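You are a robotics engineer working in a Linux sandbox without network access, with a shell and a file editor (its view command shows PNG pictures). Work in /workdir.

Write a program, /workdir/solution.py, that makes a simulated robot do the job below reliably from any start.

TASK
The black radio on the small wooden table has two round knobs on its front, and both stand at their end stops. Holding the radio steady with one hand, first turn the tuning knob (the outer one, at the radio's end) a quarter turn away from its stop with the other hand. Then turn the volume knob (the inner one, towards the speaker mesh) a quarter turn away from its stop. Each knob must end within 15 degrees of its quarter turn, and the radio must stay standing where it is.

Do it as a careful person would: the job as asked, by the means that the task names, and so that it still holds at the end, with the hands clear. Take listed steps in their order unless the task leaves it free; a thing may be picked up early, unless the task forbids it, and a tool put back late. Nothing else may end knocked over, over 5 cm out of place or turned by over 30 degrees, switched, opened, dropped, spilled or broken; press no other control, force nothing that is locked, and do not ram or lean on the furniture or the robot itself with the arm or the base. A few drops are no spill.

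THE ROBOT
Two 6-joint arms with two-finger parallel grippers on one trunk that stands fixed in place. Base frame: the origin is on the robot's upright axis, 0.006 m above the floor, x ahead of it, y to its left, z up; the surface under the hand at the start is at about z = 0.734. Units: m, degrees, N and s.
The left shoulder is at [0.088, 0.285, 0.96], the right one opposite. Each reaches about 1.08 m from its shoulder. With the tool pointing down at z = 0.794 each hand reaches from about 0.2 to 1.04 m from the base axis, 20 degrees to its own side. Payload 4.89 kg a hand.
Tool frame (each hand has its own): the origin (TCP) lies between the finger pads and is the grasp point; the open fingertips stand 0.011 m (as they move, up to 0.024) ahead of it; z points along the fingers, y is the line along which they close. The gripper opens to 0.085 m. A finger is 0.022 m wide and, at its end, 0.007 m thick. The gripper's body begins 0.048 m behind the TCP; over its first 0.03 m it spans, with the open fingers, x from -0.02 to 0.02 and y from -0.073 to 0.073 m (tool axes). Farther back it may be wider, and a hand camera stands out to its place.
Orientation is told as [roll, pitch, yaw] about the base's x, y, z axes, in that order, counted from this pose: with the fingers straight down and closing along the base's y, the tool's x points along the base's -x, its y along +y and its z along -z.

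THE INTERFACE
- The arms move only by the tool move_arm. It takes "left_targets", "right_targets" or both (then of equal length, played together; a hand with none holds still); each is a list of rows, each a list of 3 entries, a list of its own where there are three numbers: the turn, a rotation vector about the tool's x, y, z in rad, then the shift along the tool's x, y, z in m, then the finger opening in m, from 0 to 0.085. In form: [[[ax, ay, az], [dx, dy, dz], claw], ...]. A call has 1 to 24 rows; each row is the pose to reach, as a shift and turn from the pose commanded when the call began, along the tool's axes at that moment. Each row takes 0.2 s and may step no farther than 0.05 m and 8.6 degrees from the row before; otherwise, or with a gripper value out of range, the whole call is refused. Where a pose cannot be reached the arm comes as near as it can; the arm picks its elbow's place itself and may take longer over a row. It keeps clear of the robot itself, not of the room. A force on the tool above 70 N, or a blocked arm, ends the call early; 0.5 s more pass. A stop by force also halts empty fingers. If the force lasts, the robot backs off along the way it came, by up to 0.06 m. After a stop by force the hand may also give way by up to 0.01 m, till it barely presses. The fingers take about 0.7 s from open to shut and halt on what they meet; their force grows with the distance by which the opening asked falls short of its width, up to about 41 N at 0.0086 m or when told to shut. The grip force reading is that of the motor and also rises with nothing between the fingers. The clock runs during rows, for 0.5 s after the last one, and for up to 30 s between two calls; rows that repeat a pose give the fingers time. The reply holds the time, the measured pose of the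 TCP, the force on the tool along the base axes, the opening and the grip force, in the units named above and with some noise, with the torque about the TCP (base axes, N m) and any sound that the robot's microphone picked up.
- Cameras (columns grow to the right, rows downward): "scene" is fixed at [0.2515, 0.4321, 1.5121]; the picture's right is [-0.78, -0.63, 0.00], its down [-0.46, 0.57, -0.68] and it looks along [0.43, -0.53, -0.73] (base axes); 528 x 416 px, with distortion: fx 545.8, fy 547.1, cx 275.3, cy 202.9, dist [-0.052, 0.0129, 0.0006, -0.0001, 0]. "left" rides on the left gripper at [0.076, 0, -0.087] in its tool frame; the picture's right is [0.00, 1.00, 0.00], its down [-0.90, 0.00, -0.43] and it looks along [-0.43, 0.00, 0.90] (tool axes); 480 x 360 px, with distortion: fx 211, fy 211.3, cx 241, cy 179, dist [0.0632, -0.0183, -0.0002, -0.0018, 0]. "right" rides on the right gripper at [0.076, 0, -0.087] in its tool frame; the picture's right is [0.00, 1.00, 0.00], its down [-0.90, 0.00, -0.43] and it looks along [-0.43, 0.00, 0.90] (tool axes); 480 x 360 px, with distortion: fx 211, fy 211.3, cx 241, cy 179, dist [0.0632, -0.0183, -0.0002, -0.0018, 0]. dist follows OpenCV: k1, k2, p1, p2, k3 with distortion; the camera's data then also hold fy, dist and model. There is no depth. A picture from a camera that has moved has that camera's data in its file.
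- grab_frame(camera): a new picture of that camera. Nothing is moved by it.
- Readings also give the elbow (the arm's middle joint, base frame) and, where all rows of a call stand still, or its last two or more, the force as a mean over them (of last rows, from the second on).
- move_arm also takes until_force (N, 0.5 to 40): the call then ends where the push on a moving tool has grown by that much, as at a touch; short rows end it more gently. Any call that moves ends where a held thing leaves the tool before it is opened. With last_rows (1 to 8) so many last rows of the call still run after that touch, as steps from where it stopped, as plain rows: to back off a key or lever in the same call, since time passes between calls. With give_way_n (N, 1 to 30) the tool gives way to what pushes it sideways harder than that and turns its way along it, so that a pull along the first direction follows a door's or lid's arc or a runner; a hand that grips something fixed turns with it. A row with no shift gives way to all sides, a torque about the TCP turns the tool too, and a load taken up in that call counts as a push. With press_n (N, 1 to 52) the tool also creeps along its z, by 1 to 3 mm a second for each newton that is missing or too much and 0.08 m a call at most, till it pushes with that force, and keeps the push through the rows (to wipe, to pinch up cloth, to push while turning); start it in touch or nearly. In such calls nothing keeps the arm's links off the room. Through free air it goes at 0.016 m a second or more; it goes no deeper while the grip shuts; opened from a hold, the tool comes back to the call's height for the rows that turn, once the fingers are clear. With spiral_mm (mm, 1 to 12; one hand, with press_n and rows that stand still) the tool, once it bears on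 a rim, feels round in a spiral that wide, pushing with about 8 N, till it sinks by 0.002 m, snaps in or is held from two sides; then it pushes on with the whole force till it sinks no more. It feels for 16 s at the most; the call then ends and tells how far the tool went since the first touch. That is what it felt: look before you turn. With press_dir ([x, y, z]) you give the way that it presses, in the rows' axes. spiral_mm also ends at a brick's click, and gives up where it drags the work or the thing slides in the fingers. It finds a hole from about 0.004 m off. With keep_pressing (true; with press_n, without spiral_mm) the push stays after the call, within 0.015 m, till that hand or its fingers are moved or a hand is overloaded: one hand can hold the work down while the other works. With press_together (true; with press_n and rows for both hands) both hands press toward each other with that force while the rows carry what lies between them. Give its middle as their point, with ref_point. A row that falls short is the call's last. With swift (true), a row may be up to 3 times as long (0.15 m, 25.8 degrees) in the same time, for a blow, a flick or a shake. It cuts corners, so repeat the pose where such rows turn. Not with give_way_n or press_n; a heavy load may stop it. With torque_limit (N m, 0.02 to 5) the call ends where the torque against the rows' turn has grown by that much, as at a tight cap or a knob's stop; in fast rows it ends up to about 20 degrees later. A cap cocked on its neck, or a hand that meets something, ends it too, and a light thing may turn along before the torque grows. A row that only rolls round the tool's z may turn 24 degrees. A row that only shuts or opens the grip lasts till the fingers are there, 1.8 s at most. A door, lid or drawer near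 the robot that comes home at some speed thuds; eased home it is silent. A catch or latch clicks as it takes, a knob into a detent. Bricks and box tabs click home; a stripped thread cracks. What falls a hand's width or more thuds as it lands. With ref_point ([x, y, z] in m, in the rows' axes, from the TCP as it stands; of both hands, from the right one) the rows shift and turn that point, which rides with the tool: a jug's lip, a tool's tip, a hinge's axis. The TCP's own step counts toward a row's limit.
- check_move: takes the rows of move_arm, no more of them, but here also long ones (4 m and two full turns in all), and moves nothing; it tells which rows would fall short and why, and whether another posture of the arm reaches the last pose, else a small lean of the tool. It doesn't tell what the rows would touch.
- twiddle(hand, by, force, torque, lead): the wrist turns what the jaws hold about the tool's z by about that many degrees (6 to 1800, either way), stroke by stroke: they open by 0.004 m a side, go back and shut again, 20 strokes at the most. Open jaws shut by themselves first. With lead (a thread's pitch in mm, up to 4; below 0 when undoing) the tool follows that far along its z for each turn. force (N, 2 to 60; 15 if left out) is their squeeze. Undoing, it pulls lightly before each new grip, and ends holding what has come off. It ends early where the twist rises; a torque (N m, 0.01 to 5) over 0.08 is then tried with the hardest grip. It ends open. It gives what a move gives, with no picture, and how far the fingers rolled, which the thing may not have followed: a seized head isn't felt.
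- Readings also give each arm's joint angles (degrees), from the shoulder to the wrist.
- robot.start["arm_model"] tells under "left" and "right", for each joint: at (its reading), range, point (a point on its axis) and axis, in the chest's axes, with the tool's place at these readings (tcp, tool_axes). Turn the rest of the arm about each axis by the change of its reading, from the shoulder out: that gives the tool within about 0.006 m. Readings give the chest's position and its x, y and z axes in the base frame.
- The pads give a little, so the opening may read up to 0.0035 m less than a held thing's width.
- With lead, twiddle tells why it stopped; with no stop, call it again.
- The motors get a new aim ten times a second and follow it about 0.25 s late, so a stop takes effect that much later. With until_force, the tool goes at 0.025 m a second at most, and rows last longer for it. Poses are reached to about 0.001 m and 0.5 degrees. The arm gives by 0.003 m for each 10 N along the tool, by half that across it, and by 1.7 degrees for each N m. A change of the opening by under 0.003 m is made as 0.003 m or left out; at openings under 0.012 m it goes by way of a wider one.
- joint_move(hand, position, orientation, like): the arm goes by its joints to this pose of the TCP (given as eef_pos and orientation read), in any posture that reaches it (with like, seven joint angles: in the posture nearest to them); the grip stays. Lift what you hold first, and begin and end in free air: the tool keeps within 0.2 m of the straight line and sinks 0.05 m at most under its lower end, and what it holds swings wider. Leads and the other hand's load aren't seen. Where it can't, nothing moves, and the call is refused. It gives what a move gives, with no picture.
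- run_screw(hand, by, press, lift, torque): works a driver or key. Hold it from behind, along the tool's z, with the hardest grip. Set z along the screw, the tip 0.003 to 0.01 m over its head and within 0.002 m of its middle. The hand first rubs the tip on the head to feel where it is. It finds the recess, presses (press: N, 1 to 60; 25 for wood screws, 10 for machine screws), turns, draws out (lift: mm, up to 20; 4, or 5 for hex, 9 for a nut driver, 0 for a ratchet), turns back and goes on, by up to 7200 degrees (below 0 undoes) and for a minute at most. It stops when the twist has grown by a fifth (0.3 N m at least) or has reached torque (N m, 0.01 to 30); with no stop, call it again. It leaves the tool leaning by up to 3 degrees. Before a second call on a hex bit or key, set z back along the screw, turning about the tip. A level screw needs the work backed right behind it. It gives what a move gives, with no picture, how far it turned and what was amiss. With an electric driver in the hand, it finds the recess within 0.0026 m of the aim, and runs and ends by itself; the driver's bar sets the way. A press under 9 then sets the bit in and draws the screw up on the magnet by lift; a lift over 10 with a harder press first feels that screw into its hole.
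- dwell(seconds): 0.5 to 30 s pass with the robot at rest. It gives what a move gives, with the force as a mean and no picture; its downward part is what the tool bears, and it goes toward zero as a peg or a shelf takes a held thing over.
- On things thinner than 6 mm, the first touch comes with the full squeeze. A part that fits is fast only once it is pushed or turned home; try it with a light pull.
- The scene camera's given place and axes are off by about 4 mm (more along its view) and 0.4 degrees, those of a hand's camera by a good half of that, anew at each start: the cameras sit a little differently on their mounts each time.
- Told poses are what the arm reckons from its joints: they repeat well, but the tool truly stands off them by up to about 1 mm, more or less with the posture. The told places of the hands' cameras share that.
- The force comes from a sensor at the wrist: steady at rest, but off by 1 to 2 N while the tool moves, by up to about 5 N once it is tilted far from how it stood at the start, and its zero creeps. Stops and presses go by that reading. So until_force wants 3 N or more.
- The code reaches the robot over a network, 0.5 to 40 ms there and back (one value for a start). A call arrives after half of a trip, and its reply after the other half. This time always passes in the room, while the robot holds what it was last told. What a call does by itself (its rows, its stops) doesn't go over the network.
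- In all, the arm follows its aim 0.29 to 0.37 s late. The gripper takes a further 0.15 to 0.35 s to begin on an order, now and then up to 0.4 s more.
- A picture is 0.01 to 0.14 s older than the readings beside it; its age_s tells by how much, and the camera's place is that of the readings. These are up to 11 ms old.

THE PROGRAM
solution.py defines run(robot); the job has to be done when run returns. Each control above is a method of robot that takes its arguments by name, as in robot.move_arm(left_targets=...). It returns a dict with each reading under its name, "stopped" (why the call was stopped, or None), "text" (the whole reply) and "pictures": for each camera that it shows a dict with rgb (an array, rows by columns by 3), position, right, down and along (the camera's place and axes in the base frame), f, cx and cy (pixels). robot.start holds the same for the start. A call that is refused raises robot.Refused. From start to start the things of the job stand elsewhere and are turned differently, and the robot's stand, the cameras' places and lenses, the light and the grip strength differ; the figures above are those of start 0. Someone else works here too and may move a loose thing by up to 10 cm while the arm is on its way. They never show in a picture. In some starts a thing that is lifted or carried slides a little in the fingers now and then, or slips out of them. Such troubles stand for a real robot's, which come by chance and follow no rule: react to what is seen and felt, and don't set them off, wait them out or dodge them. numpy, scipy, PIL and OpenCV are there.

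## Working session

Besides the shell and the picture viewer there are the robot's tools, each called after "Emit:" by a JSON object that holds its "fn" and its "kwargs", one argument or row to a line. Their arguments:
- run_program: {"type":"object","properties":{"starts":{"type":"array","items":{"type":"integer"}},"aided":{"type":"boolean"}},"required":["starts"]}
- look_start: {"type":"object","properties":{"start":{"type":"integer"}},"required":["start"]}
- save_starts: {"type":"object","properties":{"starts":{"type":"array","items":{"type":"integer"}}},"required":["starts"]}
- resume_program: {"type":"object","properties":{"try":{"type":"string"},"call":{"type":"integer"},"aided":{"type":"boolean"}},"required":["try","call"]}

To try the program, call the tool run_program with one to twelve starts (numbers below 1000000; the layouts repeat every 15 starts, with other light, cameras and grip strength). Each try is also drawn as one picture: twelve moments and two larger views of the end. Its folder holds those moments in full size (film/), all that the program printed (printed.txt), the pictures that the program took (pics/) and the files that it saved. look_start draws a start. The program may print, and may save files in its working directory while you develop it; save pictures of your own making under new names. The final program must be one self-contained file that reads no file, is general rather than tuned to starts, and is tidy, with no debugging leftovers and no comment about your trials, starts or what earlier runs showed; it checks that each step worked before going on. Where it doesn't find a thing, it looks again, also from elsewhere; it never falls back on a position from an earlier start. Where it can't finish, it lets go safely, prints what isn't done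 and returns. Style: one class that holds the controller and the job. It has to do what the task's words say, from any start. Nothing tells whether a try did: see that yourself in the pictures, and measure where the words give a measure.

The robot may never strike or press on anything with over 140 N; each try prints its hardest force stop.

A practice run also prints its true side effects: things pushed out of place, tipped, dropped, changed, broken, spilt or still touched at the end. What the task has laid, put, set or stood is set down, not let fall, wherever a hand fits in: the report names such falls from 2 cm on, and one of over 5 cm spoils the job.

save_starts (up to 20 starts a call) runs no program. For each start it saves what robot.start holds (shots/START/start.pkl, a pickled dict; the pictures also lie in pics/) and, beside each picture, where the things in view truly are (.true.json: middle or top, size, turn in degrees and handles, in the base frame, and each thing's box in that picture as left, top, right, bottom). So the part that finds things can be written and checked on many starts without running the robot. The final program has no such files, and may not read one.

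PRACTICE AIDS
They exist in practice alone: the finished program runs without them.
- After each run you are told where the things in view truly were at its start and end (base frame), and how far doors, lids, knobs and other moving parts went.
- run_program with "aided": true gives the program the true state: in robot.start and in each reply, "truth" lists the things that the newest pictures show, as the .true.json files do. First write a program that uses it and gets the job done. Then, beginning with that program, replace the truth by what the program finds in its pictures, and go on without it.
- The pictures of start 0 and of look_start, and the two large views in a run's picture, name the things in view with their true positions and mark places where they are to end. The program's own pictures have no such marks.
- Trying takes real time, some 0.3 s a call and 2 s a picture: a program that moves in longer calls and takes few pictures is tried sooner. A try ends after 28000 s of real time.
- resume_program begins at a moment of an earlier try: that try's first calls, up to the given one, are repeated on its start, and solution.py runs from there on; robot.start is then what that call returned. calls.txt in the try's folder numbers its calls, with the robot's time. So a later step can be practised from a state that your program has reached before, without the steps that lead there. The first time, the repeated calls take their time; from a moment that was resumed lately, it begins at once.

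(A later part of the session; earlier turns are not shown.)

View /workdir/z.png

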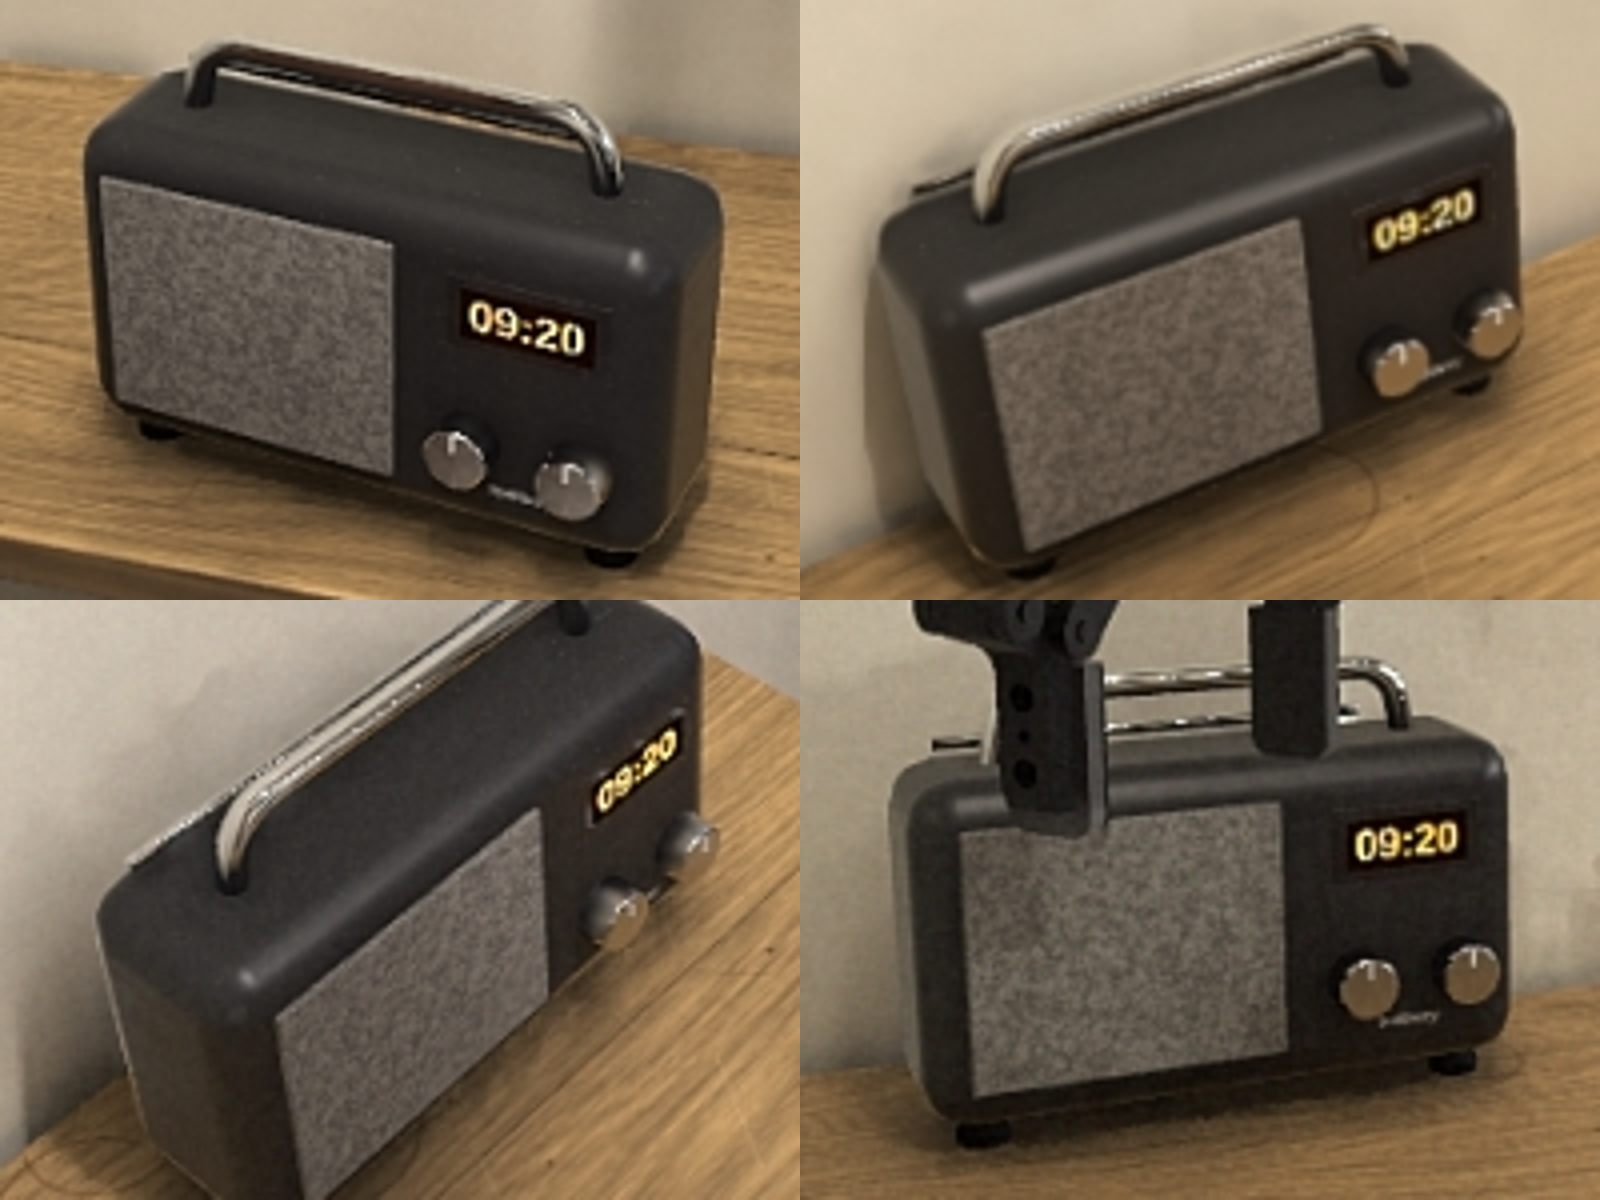

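View /workdir/h.png

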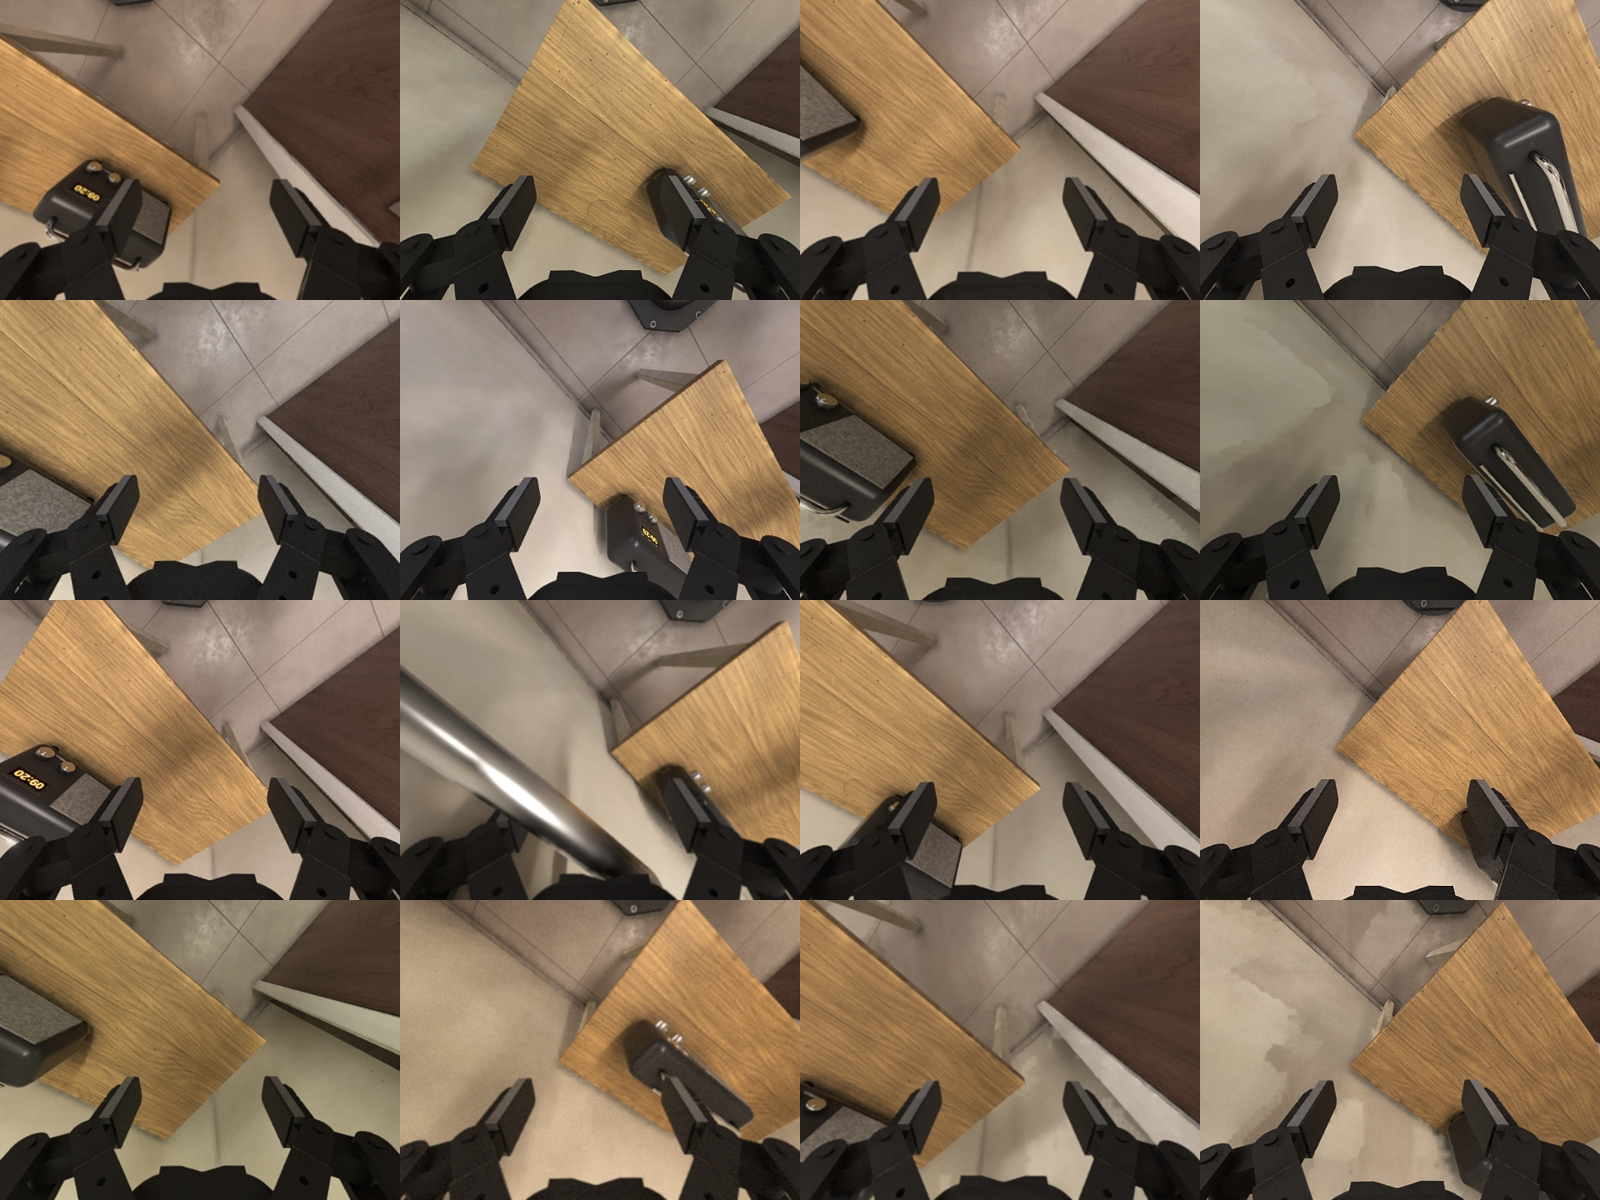

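```bash
mkdir -p /workdir/dev; cd /workdir; cat > dev/lib.py <<'E'
import pickle, json, numpy as np, cv2
def load(i):
    s=pickle.load(open(f'/workdir/shots/{i}/start.pkl','rb'))
    t={}
    for c in ('scene','left','right'):
        for x in json.load(open(f'/workdir/shots/{i}/pics/000_{c}.true.json'))['things']: t[x['name']]=x
    return s,t
def proj(p,P):
    P=np.asarray(P,float)
    R=np.array([p['right'],p['down'],p['along']]);q=(P-np.array(p['position']))@R.T
    z=q[...,2];x=q[...,0]/z;y=q[...,1]/z;k1,k2,p1,p2,k3=p['dist'];r=x*x+y*y
    g=1+k1*r+k2*r*r+k3*r**3
    u=p['f']*(x*g+2*p1*x*y+p2*(r+2*x*x))+p['cx'];v=p['fy']*(y*g+p1*(r+2*y*y)+2*p2*x*y)+p['cy']
    bad=(z<=0.01)|(r>2.6)
    return np.stack([np.where(bad,-99,u),np.where(bad,-99,v)],-1)
def ray(p,uv):
    K=np.array([[p['f'],0,p['cx']],[0,p['fy'],p['cy']],[0,0,1]])
    n=cv2.undistortPoints(np.array(uv,float).reshape(-1,1,2),K,np.array(p['dist'],float)).reshape(-1,2)
    R=np.array([p['right'],p['down'],p['along']])
    d=np.c_[n,np.ones(len(n))]@R
    return d/np.linalg.norm(d,axis=1)[:,None]
def onz(p,uv,z):
    d=ray(p,uv);o=np.array(p['position']);return o+d*((z-o[2])/d[:,2])[:,None]
def warp(p,P):
    uv=proj(p,P).astype(np.float32);return cv2.remap(p['rgb'],uv[...,0],uv[...,1],cv2.INTER_CUBIC)
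E
cat > dev/top.py <<'E'
from lib import *
from PIL import Image
rows=[]
for i in [0,5,10]:
    s,t=load(i);z=t['radio']['foot_top_z'][0]
    X,Y=np.meshgrid(np.linspace(1.4,-.2,400),np.linspace(.9,-.7,400),indexing='ij')
    rows.append(np.hstack([warp(s['pictures'][c],np.stack([X,Y,0*X+zz],-1)) for c,zz in (('scene',z),('right',z),('left',-.006),('right',-.006))]))
Image.fromarray(np.vstack(rows)).save('/workdir/top.png')
s,t=load(0);c=onz(s['pictures']['scene'],[(118,129),(413,129),(456,287)],.733);print(c, np.linalg.norm(np.diff(c,axis=0),axis=1))
E
cd dev; python3 top.py
```

```text
[[ 1.12307129 -0.08647081  0.733     ]
 [ 0.60794274 -0.50149596  0.733     ]
 [ 0.3417614  -0.1737249   0.733     ]] [0.66151591 0.42223972]
```

View /workdir/top.png

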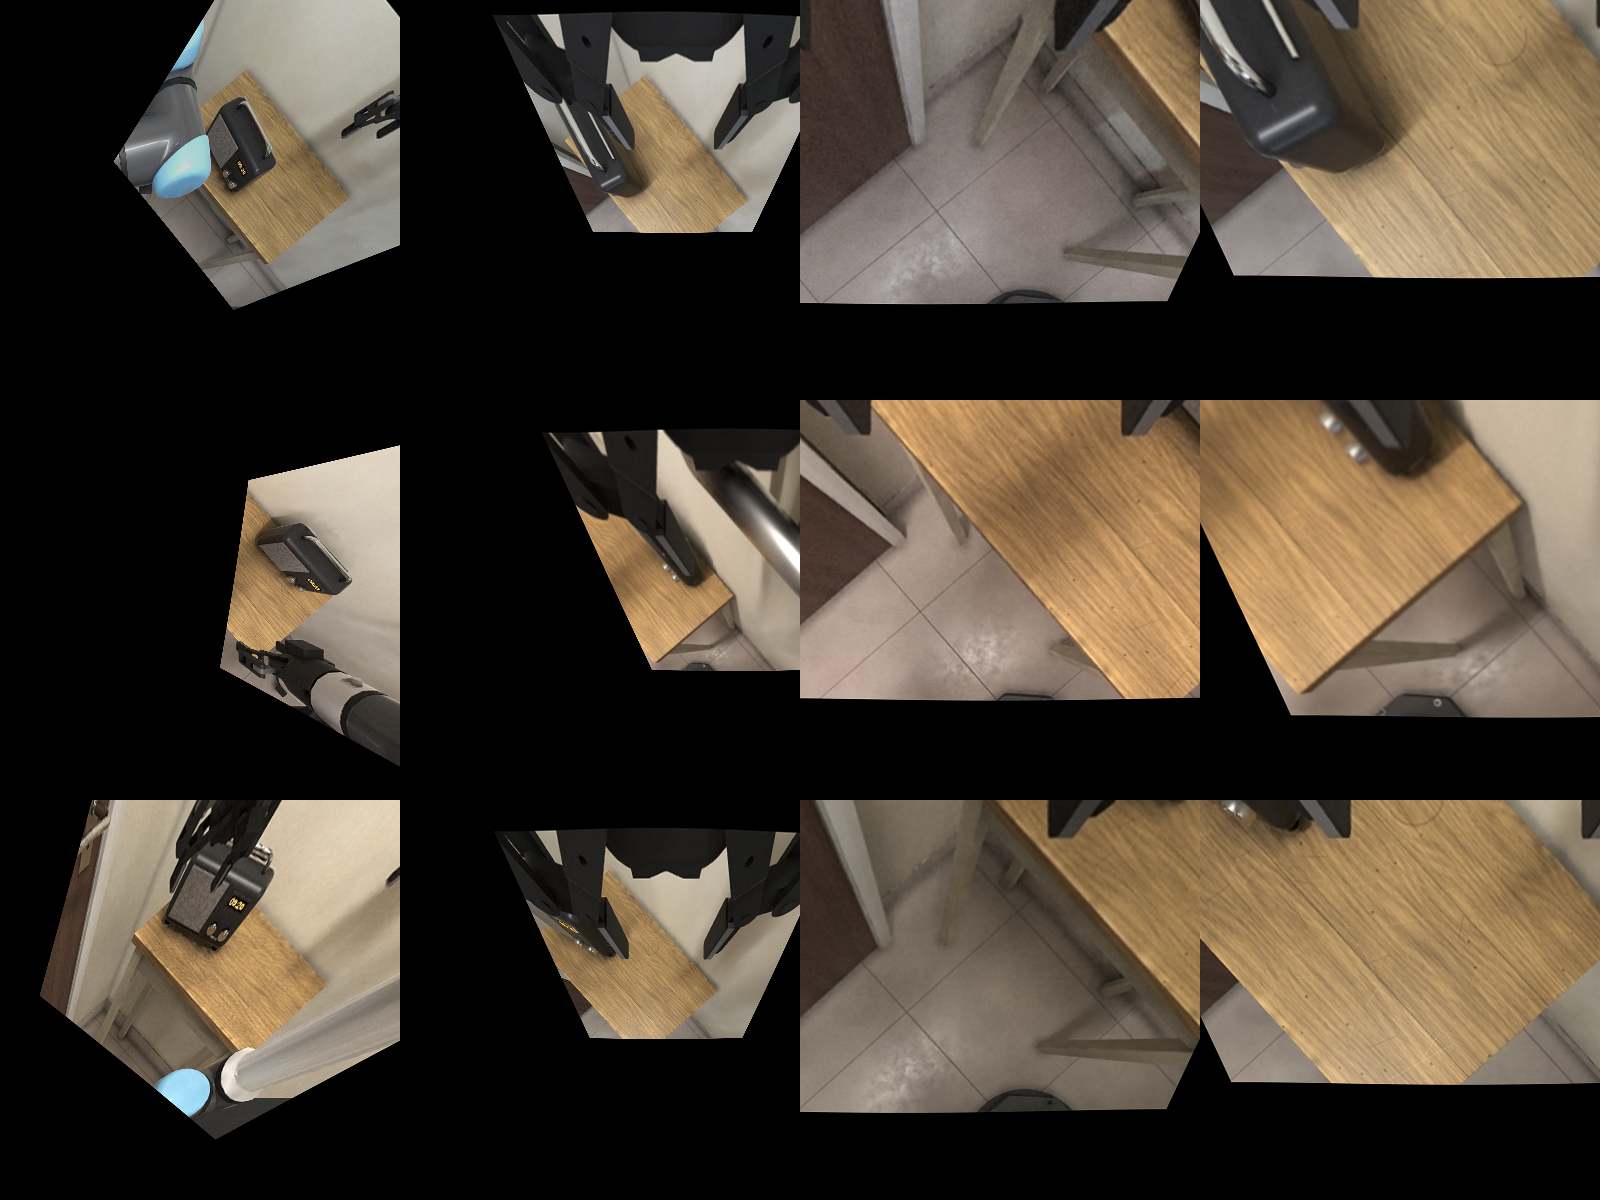

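Emit:
{"fn": "look_start", "kwargs": {
  "start": 5
}}

```text
clock: 0.0
left_eef_pos: [0.554, 0.0835, 1.0487]
left_orientation: [-0.1, 0.0, 0.0]
left_ft_force: [0.0, -0.1, 0.0]
left_wrist_torque: [0.01, 0.0, 0.0]
left_gripper_width: 0.0851
left_grasp_force: 0.1
left_joint angles: [21.3, 13.5, 0.0, 88.7, 102.1, 89.9, 21.2]
left_elbow: [0.1501, 0.378, 1.3731]
right_eef_pos: [0.4918, -0.4616, 1.063]
right_orientation: [0.0, 0.2, 0.0]
right_ft_force: [0.0, -0.1, 0.0]
right_wrist_torque: [0.01, 0.0, 0.0]
right_gripper_width: 0.0851
right_grasp_force: 0.0
right_joint angles: [-23.5, -9.7, 0.0, 110.6, 100.7, 90.0, -23.5]
right_elbow: [-0.0029, -0.3851, 1.3788]
chest position: [0.0002, -0.0003, 0.9599]
chest axes: [[1.0, 0.0002, -0.0001], [-0.0002, 1.0, 0.0001], [0.0001, -0.0001, 1.0]]
pictures: runs/002_start5/pics/000_scene.png, runs/002_start5/pics/000_right.png, runs/002_start5/pics/000_left.png
```

```bash
cd /workdir/dev; cat > tab.py <<'E'
from lib import *
from PIL import Image
import time
def wood_map(p):
    im=cv2.GaussianBlur(p['rgb'].astype(np.float32),(0,0),1.2)+4
    r,g,b=im[...,0],im[...,1],im[...,2]
    return np.log(g/b),np.log(r/g),g
if __name__=='__main__':
  import matplotlib; matplotlib.use('Agg'); import matplotlib.pyplot as plt
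  fig,ax=plt.subplots(6,10,figsize=(18,11))
  for i in range(20):
    s,t=load(i)
    for j,c in enumerate(('scene','left','right')):
        a,b,g=wood_map(s['pictures'][c]);m=g>55
        A=ax.flat[i*3+j];H=np.histogram2d(b[m],a[m],60,[[-.1,.6],[-.1,1.]])[0]
        A.imshow(np.log1p(H),origin='lower',extent=[-.1,1,-.1,.6],aspect='auto');A.set_title(f'{i}{c}',fontsize=7);A.tick_params(labelsize=6);A.axvline(.4,c='r',lw=.5)
  plt.tight_layout();plt.savefig('../t.png',dpi=80)
E
python3 tab.py
```

```text
Traceback (most recent call last):
  File "/workdir/dev/tab.py", line 9, in <module>
    import matplotlib; matplotlib.use('Agg'); import matplotlib.pyplot as plt
    ^^^^^^^^^^^^^^^^^
ModuleNotFoundError: No module named 'matplotlib'
```

```bash
cd /workdir/dev; cat > tab.py <<'E'
from lib import *
from PIL import Image
def wood_map(p):
    im=cv2.GaussianBlur(p['rgb'].astype(np.float32),(0,0),1.2)+4
    r,g,b=im[...,0],im[...,1],im[...,2]
    return np.log(g/b),np.log(r/g),g
T=[]
for i in range(20):
    s,t=load(i)
    for j,c in enumerate(('scene','left','right')):
        a,b,g=wood_map(s['pictures'][c]);m=g>55
        H=np.histogram2d(b[m],a[m],[70,110],[[-.1,.6],[-.1,1.]])[0]
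        im=cv2.resize(np.clip(np.log1p(H)*28,0,255).astype(np.uint8)[::-1],(165,140));im=np.dstack([im]*3);im[:,75,0]=255;im[:,0]=90;im[0]=90
        cv2.putText(im,f'{i}{c}',(2,12),0,.4,(0,255,0));T.append(im)
Image.fromarray(np.vstack([np.hstack(T[k:k+6]) for k in range(0,60,6)])).save('../t.png')
E
python3 tab.py
```

```text
(no output)
```

View /workdir/t.png

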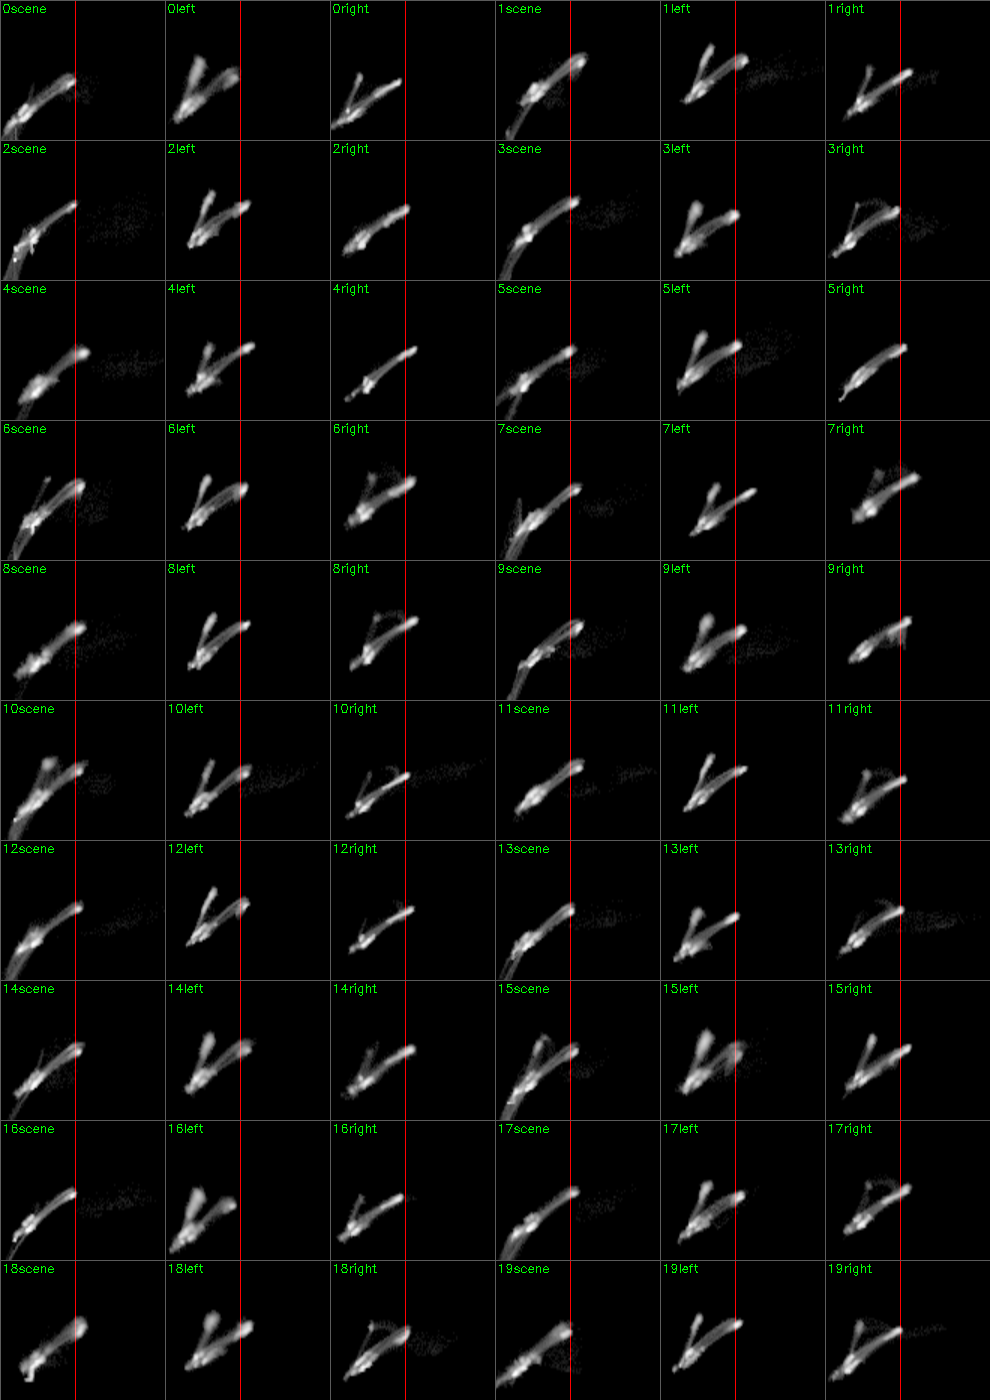

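Emit:
{"fn": "save_starts", "kwargs": {
  "starts": [20,21,22,23,24,25,26,27,28,29,30,31,32,33,34,35,36,37,38,39]
}}

```text
shots/20: start.pkl, pics/000_scene.true.json, pics/000_right.true.json, pics/000_left.true.json
shots/21: start.pkl, pics/000_scene.true.json, pics/000_right.true.json, pics/000_left.true.json
shots/22: start.pkl, pics/000_scene.true.json, pics/000_right.true.json, pics/000_left.true.json
shots/23: start.pkl, pics/000_scene.true.json, pics/000_right.true.json, pics/000_left.true.json
shots/24: start.pkl, pics/000_scene.true.json, pics/000_right.true.json, pics/000_left.true.json
shots/25: start.pkl, pics/000_scene.true.json, pics/000_right.true.json, pics/000_left.true.json
shots/26: start.pkl, pics/000_scene.true.json, pics/000_right.true.json, pics/000_left.true.json
shots/27: start.pkl, pics/000_scene.true.json, pics/000_right.true.json, pics/000_left.true.json
shots/28: start.pkl, pics/000_scene.true.json, pics/000_right.true.json, pics/000_left.true.json
shots/29: start.pkl, pics/000_scene.true.json, pics/000_right.true.json, pics/000_left.true.json
shots/30: start.pkl, pics/000_scene.true.json, pics/000_right.true.json, pics/000_left.true.json
shots/31: start.pkl, pics/000_scene.true.json, pics/000_right.true.json, pics/000_left.true.json
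shots/32: start.pkl, pics/000_scene.true.json, pics/000_right.true.json, pics/000_left.true.json
shots/33: start.pkl, pics/000_scene.true.json, pics/000_right.true.json, pics/000_left.true.json
shots/34: start.pkl, pics/000_scene.true.json, pics/000_right.true.json, pics/000_left.true.json
shots/35: start.pkl, pics/000_scene.true.json, pics/000_right.true.json, pics/000_left.true.json
shots/36: start.pkl, pics/000_scene.true.json, pics/000_right.true.json, pics/000_left.true.json
shots/37: start.pkl, pics/000_scene.true.json, pics/000_right.true.json, pics/000_left.true.json
shots/38: start.pkl, pics/000_scene.true.json, pics/000_right.true.json, pics/000_left.true.json
shots/39: start.pkl, pics/000_scene.true.json, pics/000_right.true.json, pics/000_left.true.json
```

Emit:
{"fn": "save_starts", "kwargs": {
  "starts": [40,41,42,43,44,45,46,47,48,49,50,51,52,53,54,55,56,57,58,59]
}}

```text
shots/40: start.pkl, pics/000_scene.true.json, pics/000_right.true.json, pics/000_left.true.json
shots/41: start.pkl, pics/000_scene.true.json, pics/000_right.true.json, pics/000_left.true.json
shots/42: start.pkl, pics/000_scene.true.json, pics/000_right.true.json, pics/000_left.true.json
shots/43: start.pkl, pics/000_scene.true.json, pics/000_right.true.json, pics/000_left.true.json
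shots/44: start.pkl, pics/000_scene.true.json, pics/000_right.true.json, pics/000_left.true.json
shots/45: start.pkl, pics/000_scene.true.json, pics/000_right.true.json, pics/000_left.true.json
shots/46: start.pkl, pics/000_scene.true.json, pics/000_right.true.json, pics/000_left.true.json
shots/47: start.pkl, pics/000_scene.true.json, pics/000_right.true.json, pics/000_left.true.json
shots/48: start.pkl, pics/000_scene.true.json, pics/000_right.true.json, pics/000_left.true.json
shots/49: start.pkl, pics/000_scene.true.json, pics/000_right.true.json, pics/000_left.true.json
shots/50: start.pkl, pics/000_scene.true.json, pics/000_right.true.json, pics/000_left.true.json
shots/51: start.pkl, pics/000_scene.true.json, pics/000_right.true.json, pics/000_left.true.json
shots/52: start.pkl, pics/000_scene.true.json, pics/000_right.true.json, pics/000_left.true.json
shots/53: start.pkl, pics/000_scene.true.json, pics/000_right.true.json, pics/000_left.true.json
shots/54: start.pkl, pics/000_scene.true.json, pics/000_right.true.json, pics/000_left.true.json
shots/55: start.pkl, pics/000_scene.true.json, pics/000_right.true.json, pics/000_left.true.json
shots/56: start.pkl, pics/000_scene.true.json, pics/000_right.true.json, pics/000_left.true.json
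shots/57: start.pkl, pics/000_scene.true.json, pics/000_right.true.json, pics/000_left.true.json
shots/58: start.pkl, pics/000_scene.true.json, pics/000_right.true.json, pics/000_left.true.json
shots/59: start.pkl, pics/000_scene.true.json, pics/000_right.true.json, pics/000_left.true.json
```

```bash
cd /workdir/dev; cat > tab.py <<'E'
from lib import *
from PIL import Image
import time
def wood(p):
    im=cv2.GaussianBlur(p['rgb'].astype(np.float32),(0,0),1.)+4
    a=np.log(im[...,1]/im[...,2]);lit=im[...,1]>60
    m=lit&(a>.3)
    lev=np.median(a[m]) if m.sum()>800 else .42
    return np.where(lit,np.where(a>lev-.1,1.,-1.),0).astype(np.float32)
def fit(pics,z):
    ws=[wood(p) for p in pics];st=.005
    X,Y=np.meshgrid(np.arange(-.2,1.6,st),np.arange(-.9,.9,st));P=np.stack([X,Y,0*X+z],-1)
    M=[]
    for p,w in zip(pics,ws):
        uv=proj(p,P).astype(np.float32);M.append(cv2.remap(w,uv[...,0],uv[...,1],cv2.INTER_LINEAR))
    M=np.array(M);E=np.where(M.max(0)>0,M.max(0),M.min(0)*.7)
    best=(-1e9,)
    for a in np.arange(0,180,1.):
        A=cv2.getRotationMatrix2D((180,180),a,1);S=cv2.boxFilter(cv2.warpAffine(E,A,(360,360)),-1,(133,85),borderType=cv2.BORDER_CONSTANT)
        _,m,_,l=cv2.minMaxLoc(S)
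        if m>best[0]: best=(m,a,cv2.invertAffineTransform(A)@[*l,1]*st+[-.2,-.9])
    return best,E
if __name__=='__main__':
  T=[];out={}
  for i in range(60):
    s,t=load(i);t0=time.time()
    (m,a,c),E=fit(list(s['pictures'].values()),t['radio']['foot_top_z'][0])
    a-=180;u=np.array([np.cos(np.radians(a)),np.sin(np.radians(a))]);v=np.array([-u[1],u[0]])
    out[i]=(a,c)
    L=lambda p:np.array([(p[:2]-c)@u,(p[:2]-c)@v]).round(3)
    if i<30:print(i,round(m,2),a,c.round(3),'radio',L(np.array(t['radio']['centre'])),t['radio']['yaw']-a,'base',L(np.zeros(2)),'R',L(np.array(s['right_eef_pos'])),'L',L(np.array(s['left_eef_pos'])),[(L(np.array(t[k]['handles'][0])),L(np.array(t[k]['pivot'])),t[k]['pivot'][2]) for k in t if 'door' in k])
    im=np.dstack([((E+1)*127).astype(np.uint8)]*3)
    cv2.polylines(im,[((np.array([c+sx*.33*u+sy*.21*v for sx,sy in((1,1),(1,-1),(-1,-1),(-1,1))])-[-.2,-.9])/.005).astype(np.int32)],True,(255,0,0))
    T.append(cv2.resize(im[60:300,60:300],(150,150),interpolation=cv2.INTER_AREA))
  pickle.dump(out,open('tables.pkl','wb'))
  Image.fromarray(np.vstack([np.hstack(T[k:k+10]) for k in range(0,60,10)])).save('../t.png')
E
python3 tab.py
```

```text
0 0.75 -141.0 [ 0.726 -0.127] radio [-0.093 -0.101] -11.0 base [ 0.484 -0.556] R [ 0.111 -0.006] L [-0.168 -0.517] [(array([-0.383, -0.515]), array([-0.438, -1.179]), 0.994)]
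1 0.79 -128.0 [0.736 0.029] radio [-0.142 -0.033] -3.0 base [ 0.476 -0.562] R [ 0.181 -0.085] L [-0.152 -0.349] []
2 0.79 -138.0 [ 0.697 -0.049] radio [0.086 0.015] -11.0 base [ 0.485 -0.503] R [0.303 0.101] L [-0.208 -0.252] []
3 0.75 -139.0 [ 0.746 -0.046] radio [0.079 0.15 ] 3.0 base [ 0.533 -0.524] R [0.416 0.024] L [-0.032 -0.218] []
4 0.78 -135.0 [ 0.728 -0.014] radio [0.081 0.055] -1.0 base [ 0.505 -0.525] R [0.29  0.125] L [-0.086 -0.202] []
5 0.84 -139.0 [ 0.728 -0.062] radio [0.076 0.135] 1.0 base [ 0.508 -0.524] R [0.44  0.147] L [ 0.035 -0.224] []
6 0.8 -134.0 [0.727 0.057] radio [-0.174  0.108] -5.0 base [ 0.546 -0.484] R [0.293 0.017] L [-0.095 -0.291] []
7 0.84 -128.0 [0.701 0.082] radio [0.116 0.038] 0.0 base [ 0.496 -0.502] R [0.334 0.034] L [-0.162 -0.169] []
8 0.87 -133.0 [0.712 0.05 ] radio [-0.094  0.152] 4.0 base [ 0.522 -0.487] R [0.34  0.043] L [-0.18  -0.262] []
9 0.84 -128.0 [0.722 0.028] radio [0.009 0.173] -2.0 base [ 0.466 -0.552] R [0.327 0.083] L [ 0.01  -0.225] []
10 0.77 -137.0 [ 0.742 -0.001] radio [-0.182 -0.035] 18.0 base [ 0.542 -0.507] R [0.211 0.027] L [-0.117 -0.471] [(array([-0.396, -0.519]), array([-0.453, -0.448]), 1.011)]
11 0.82 -138.0 [ 0.745 -0.013] radio [ 0.048 -0.057] 7.0 base [ 0.545 -0.508] R [0.325 0.007] L [-0.16  -0.314] []
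12 0.64 -133.0 [ 0.751 -0.034] radio [-0.077  0.024] -6.0 base [ 0.487 -0.572] R [0.213 0.082] L [-0.22  -0.359] [(array([-0.396, -0.511]), array([-0.453, -0.44 ]), 1.019)]
13 0.87 -138.0 [ 0.728 -0.016] radio [0.048 0.127] 0.0 base [ 0.53  -0.498] R [0.359 0.035] L [-0.086 -0.162] []
14 0.84 -142.0 [ 0.698 -0.071] radio [ 0.004 -0.105] -9.0 base [ 0.507 -0.486] R [0.096 0.027] L [-0.099 -0.42 ] []
15 0.76 -142.0 [ 0.72  -0.124] radio [-0.093 -0.097] -10.0 base [ 0.492 -0.541] R [ 0.152 -0.095] L [-0.124 -0.491] [(array([-0.378, -0.529]), array([-0.437, -0.461]), 1.03), (array([-0.376, -0.516]), array([-0.419, -1.181]), 1.01)]
16 0.81 -128.0 [0.736 0.022] radio [-0.147 -0.038] -3.0 base [ 0.471 -0.567] R [ 0.213 -0.069] L [-0.307 -0.42 ] [(array([-0.399, -0.518]), array([-0.457, -0.448]), 1.029), (array([-0.397, -0.504]), array([-0.456, -1.167]), 1.009)]
17 0.78 -137.0 [ 0.702 -0.046] radio [0.092 0.012] -12.0 base [ 0.482 -0.512] R [0.277 0.08 ] L [-0.017 -0.256] []
18 0.85 -140.0 [ 0.742 -0.05 ] radio [0.071 0.151] 4.0 base [ 0.536 -0.515] R [0.46 0.04] L [-0.006 -0.162] []
19 0.8 -135.0 [ 0.725 -0.011] radio [0.081 0.06 ] -1.0 base [ 0.505 -0.52 ] R [0.319 0.009] L [-0.039 -0.256] []
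20 0.81 -139.0 [ 0.728 -0.062] radio [0.076 0.135] 1.0 base [ 0.508 -0.524] R [0.387 0.022] L [ 0.016 -0.258] []
21 0.85 -133.0 [0.708 0.075] radio [-0.172  0.137] -6.0 base [ 0.537 -0.467] R [0.18  0.042] L [-0.134 -0.369] []
22 0.81 -128.0 [0.705 0.079] radio [0.116 0.033] 0.0 base [ 0.496 -0.507] R [0.302 0.061] L [-0.062 -0.135] []
23 0.75 -134.0 [0.731 0.039] radio [-0.091  0.13 ] 5.0 base [ 0.536 -0.499] R [0.21  0.096] L [-0.121 -0.256] []
24 0.93 -128.0 [0.709 0.044] radio [0.014 0.193] -2.0 base [ 0.471 -0.532] R [0.4   0.024] L [-0.097 -0.197] []
25 0.75 -138.0 [0.736 0.005] radio [-0.182 -0.028] 19.0 base [ 0.55  -0.488] R [ 0.261 -0.008] L [-0.196 -0.358] []
26 0.81 -136.0 [ 0.739 -0.004] radio [ 0.047 -0.047] 5.0 base [ 0.529 -0.516] R [0.244 0.097] L [ 0.018 -0.285] []
27 0.78 -135.0 [ 0.742 -0.021] radio [-0.075  0.036] -4.0 base [ 0.51 -0.54] R [ 0.307 -0.017] L [-0.144 -0.289] []
28 0.81 -138.0 [ 0.737 -0.034] radio [0.043 0.107] 0.0 base [ 0.525 -0.518] R [0.334 0.058] L [ 0.026 -0.263] []
29 0.71 -141.0 [ 0.7   -0.071] radio [ 0.003 -0.105] -10.0 base [ 0.499 -0.496] R [ 0.164 -0.046] L [-0.168 -0.432] [(array([-0.397, -0.503]), array([-0.455, -0.432]), 1.029)]
```

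View /workdir/t.png

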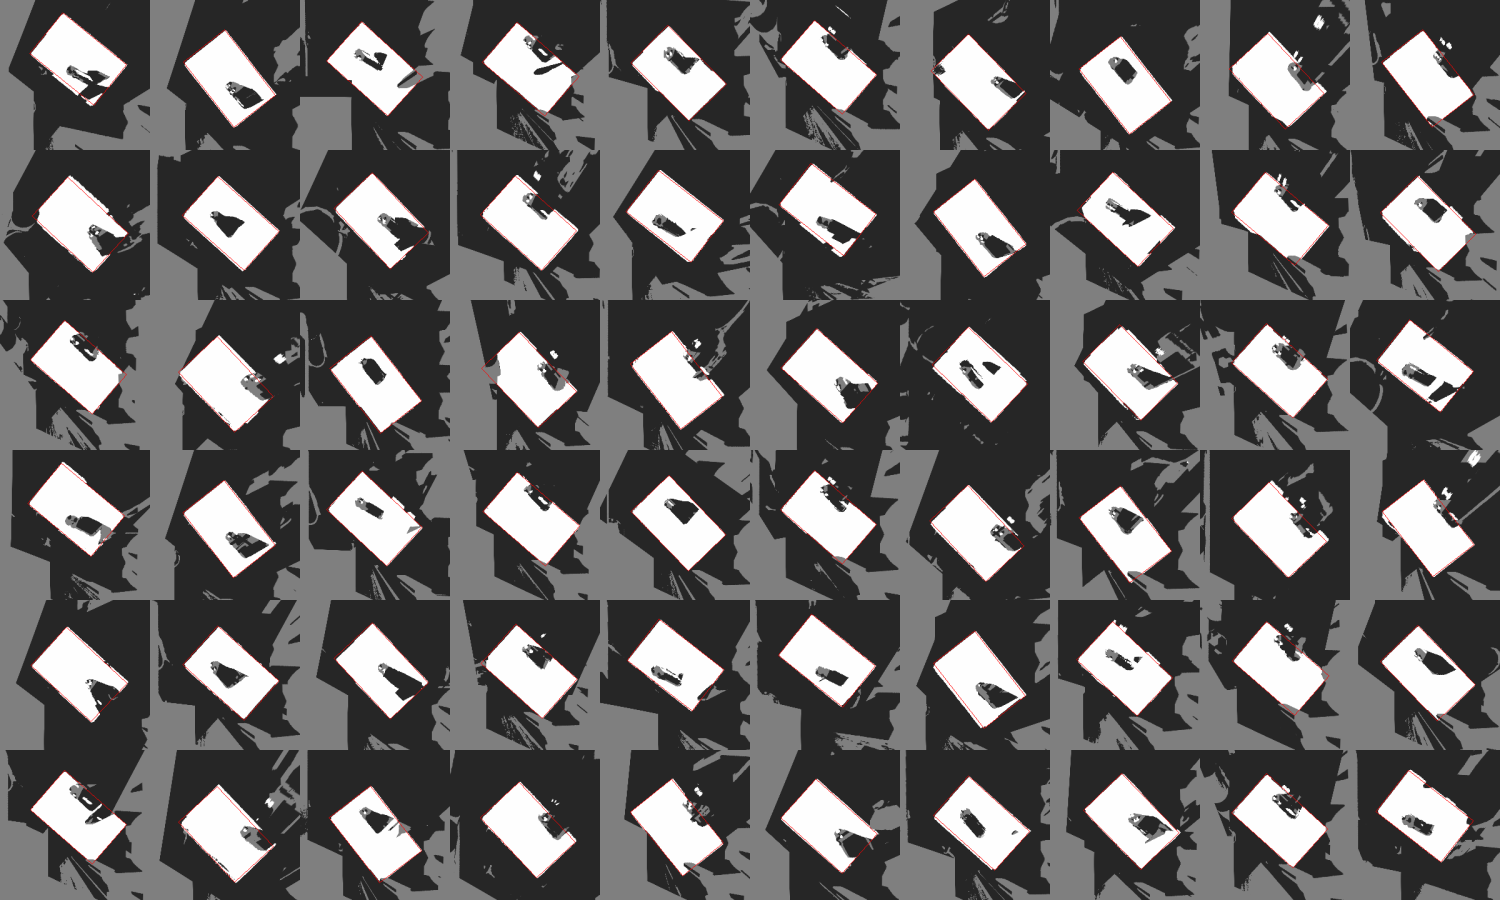

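```bash
cd /workdir/dev; cat > tab2.py <<'E'
from tab import *
from scipy.optimize import minimize
from scipy.special import expit
st=.005;X,Y=np.meshgrid(np.arange(-.2,1.6,st),np.arange(-.9,.9,st))
S=[];out={}
for i in range(30):
    s,t=load(i)
    (m,a,c),E=fit(list(s['pictures'].values()),t['radio']['foot_top_z'][0])
    k=np.hypot(X-c[0],Y-c[1])<.5;x,y,e=X[k],Y[k],E[k]
    def f(p):
        u=(x-p[0])*np.cos(p[2])+(y-p[1])*np.sin(p[2]);v=-(x-p[0])*np.sin(p[2])+(y-p[1])*np.cos(p[2])
        return -(e*expit((p[3]-abs(u))/.003)*expit((p[4]-abs(v))/.003)).sum()/1e4
    r=minimize(f,[*c,np.radians(a-180),.33,.21],method='Nelder-Mead',options=dict(xatol=2e-4,fatol=1e-5));S.append(r.x);out[i]=r.x
S=np.array(S);print(np.median(S[:,3:],0)*2,S[:,3:].std(0)*2);print((S[:15]-S[15:]).round(3)[:,:3].T)
pickle.dump(out,open('tables.pkl','wb'))
T=[]
for i in [4,13,12,15,17,10]:
    s,t=load(i);p=out[i];u=np.array([np.cos(p[2]),np.sin(p[2]),0]);v=np.array([-u[1],u[0],0]);o=np.array([p[0],p[1],t['radio']['foot_top_z'][0]])
    U,Z=np.meshgrid(np.linspace(-.6,1.,533),np.linspace(.7,-.8,500))
    T.append(warp(s['pictures']['scene'],o+U[...,None]*u+.24*v+Z[...,None]*np.array([0,0,1])))
Image.fromarray(np.vstack([np.hstack(T[:3]),np.hstack(T[3:])])).save('../t.png')
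E
python3 tab2.py
```

```text
[0.65699462 0.43492761] [0.00542309 0.01185202]
[[ 0.007 -0.    -0.01   0.     0.006  0.004  0.012 -0.007 -0.013  0.006
   0.012  0.004  0.007 -0.004 -0.001]
 [-0.004  0.007 -0.003 -0.001 -0.005 -0.002 -0.012  0.003  0.008 -0.01
  -0.014 -0.008 -0.015  0.012  0.002]
 [ 0.006  0.001  0.001  0.029 -0.001 -0.006 -0.005  0.006 -0.004  0.001
   0.003 -0.003 -0.007  0.001 -0.001]]
```

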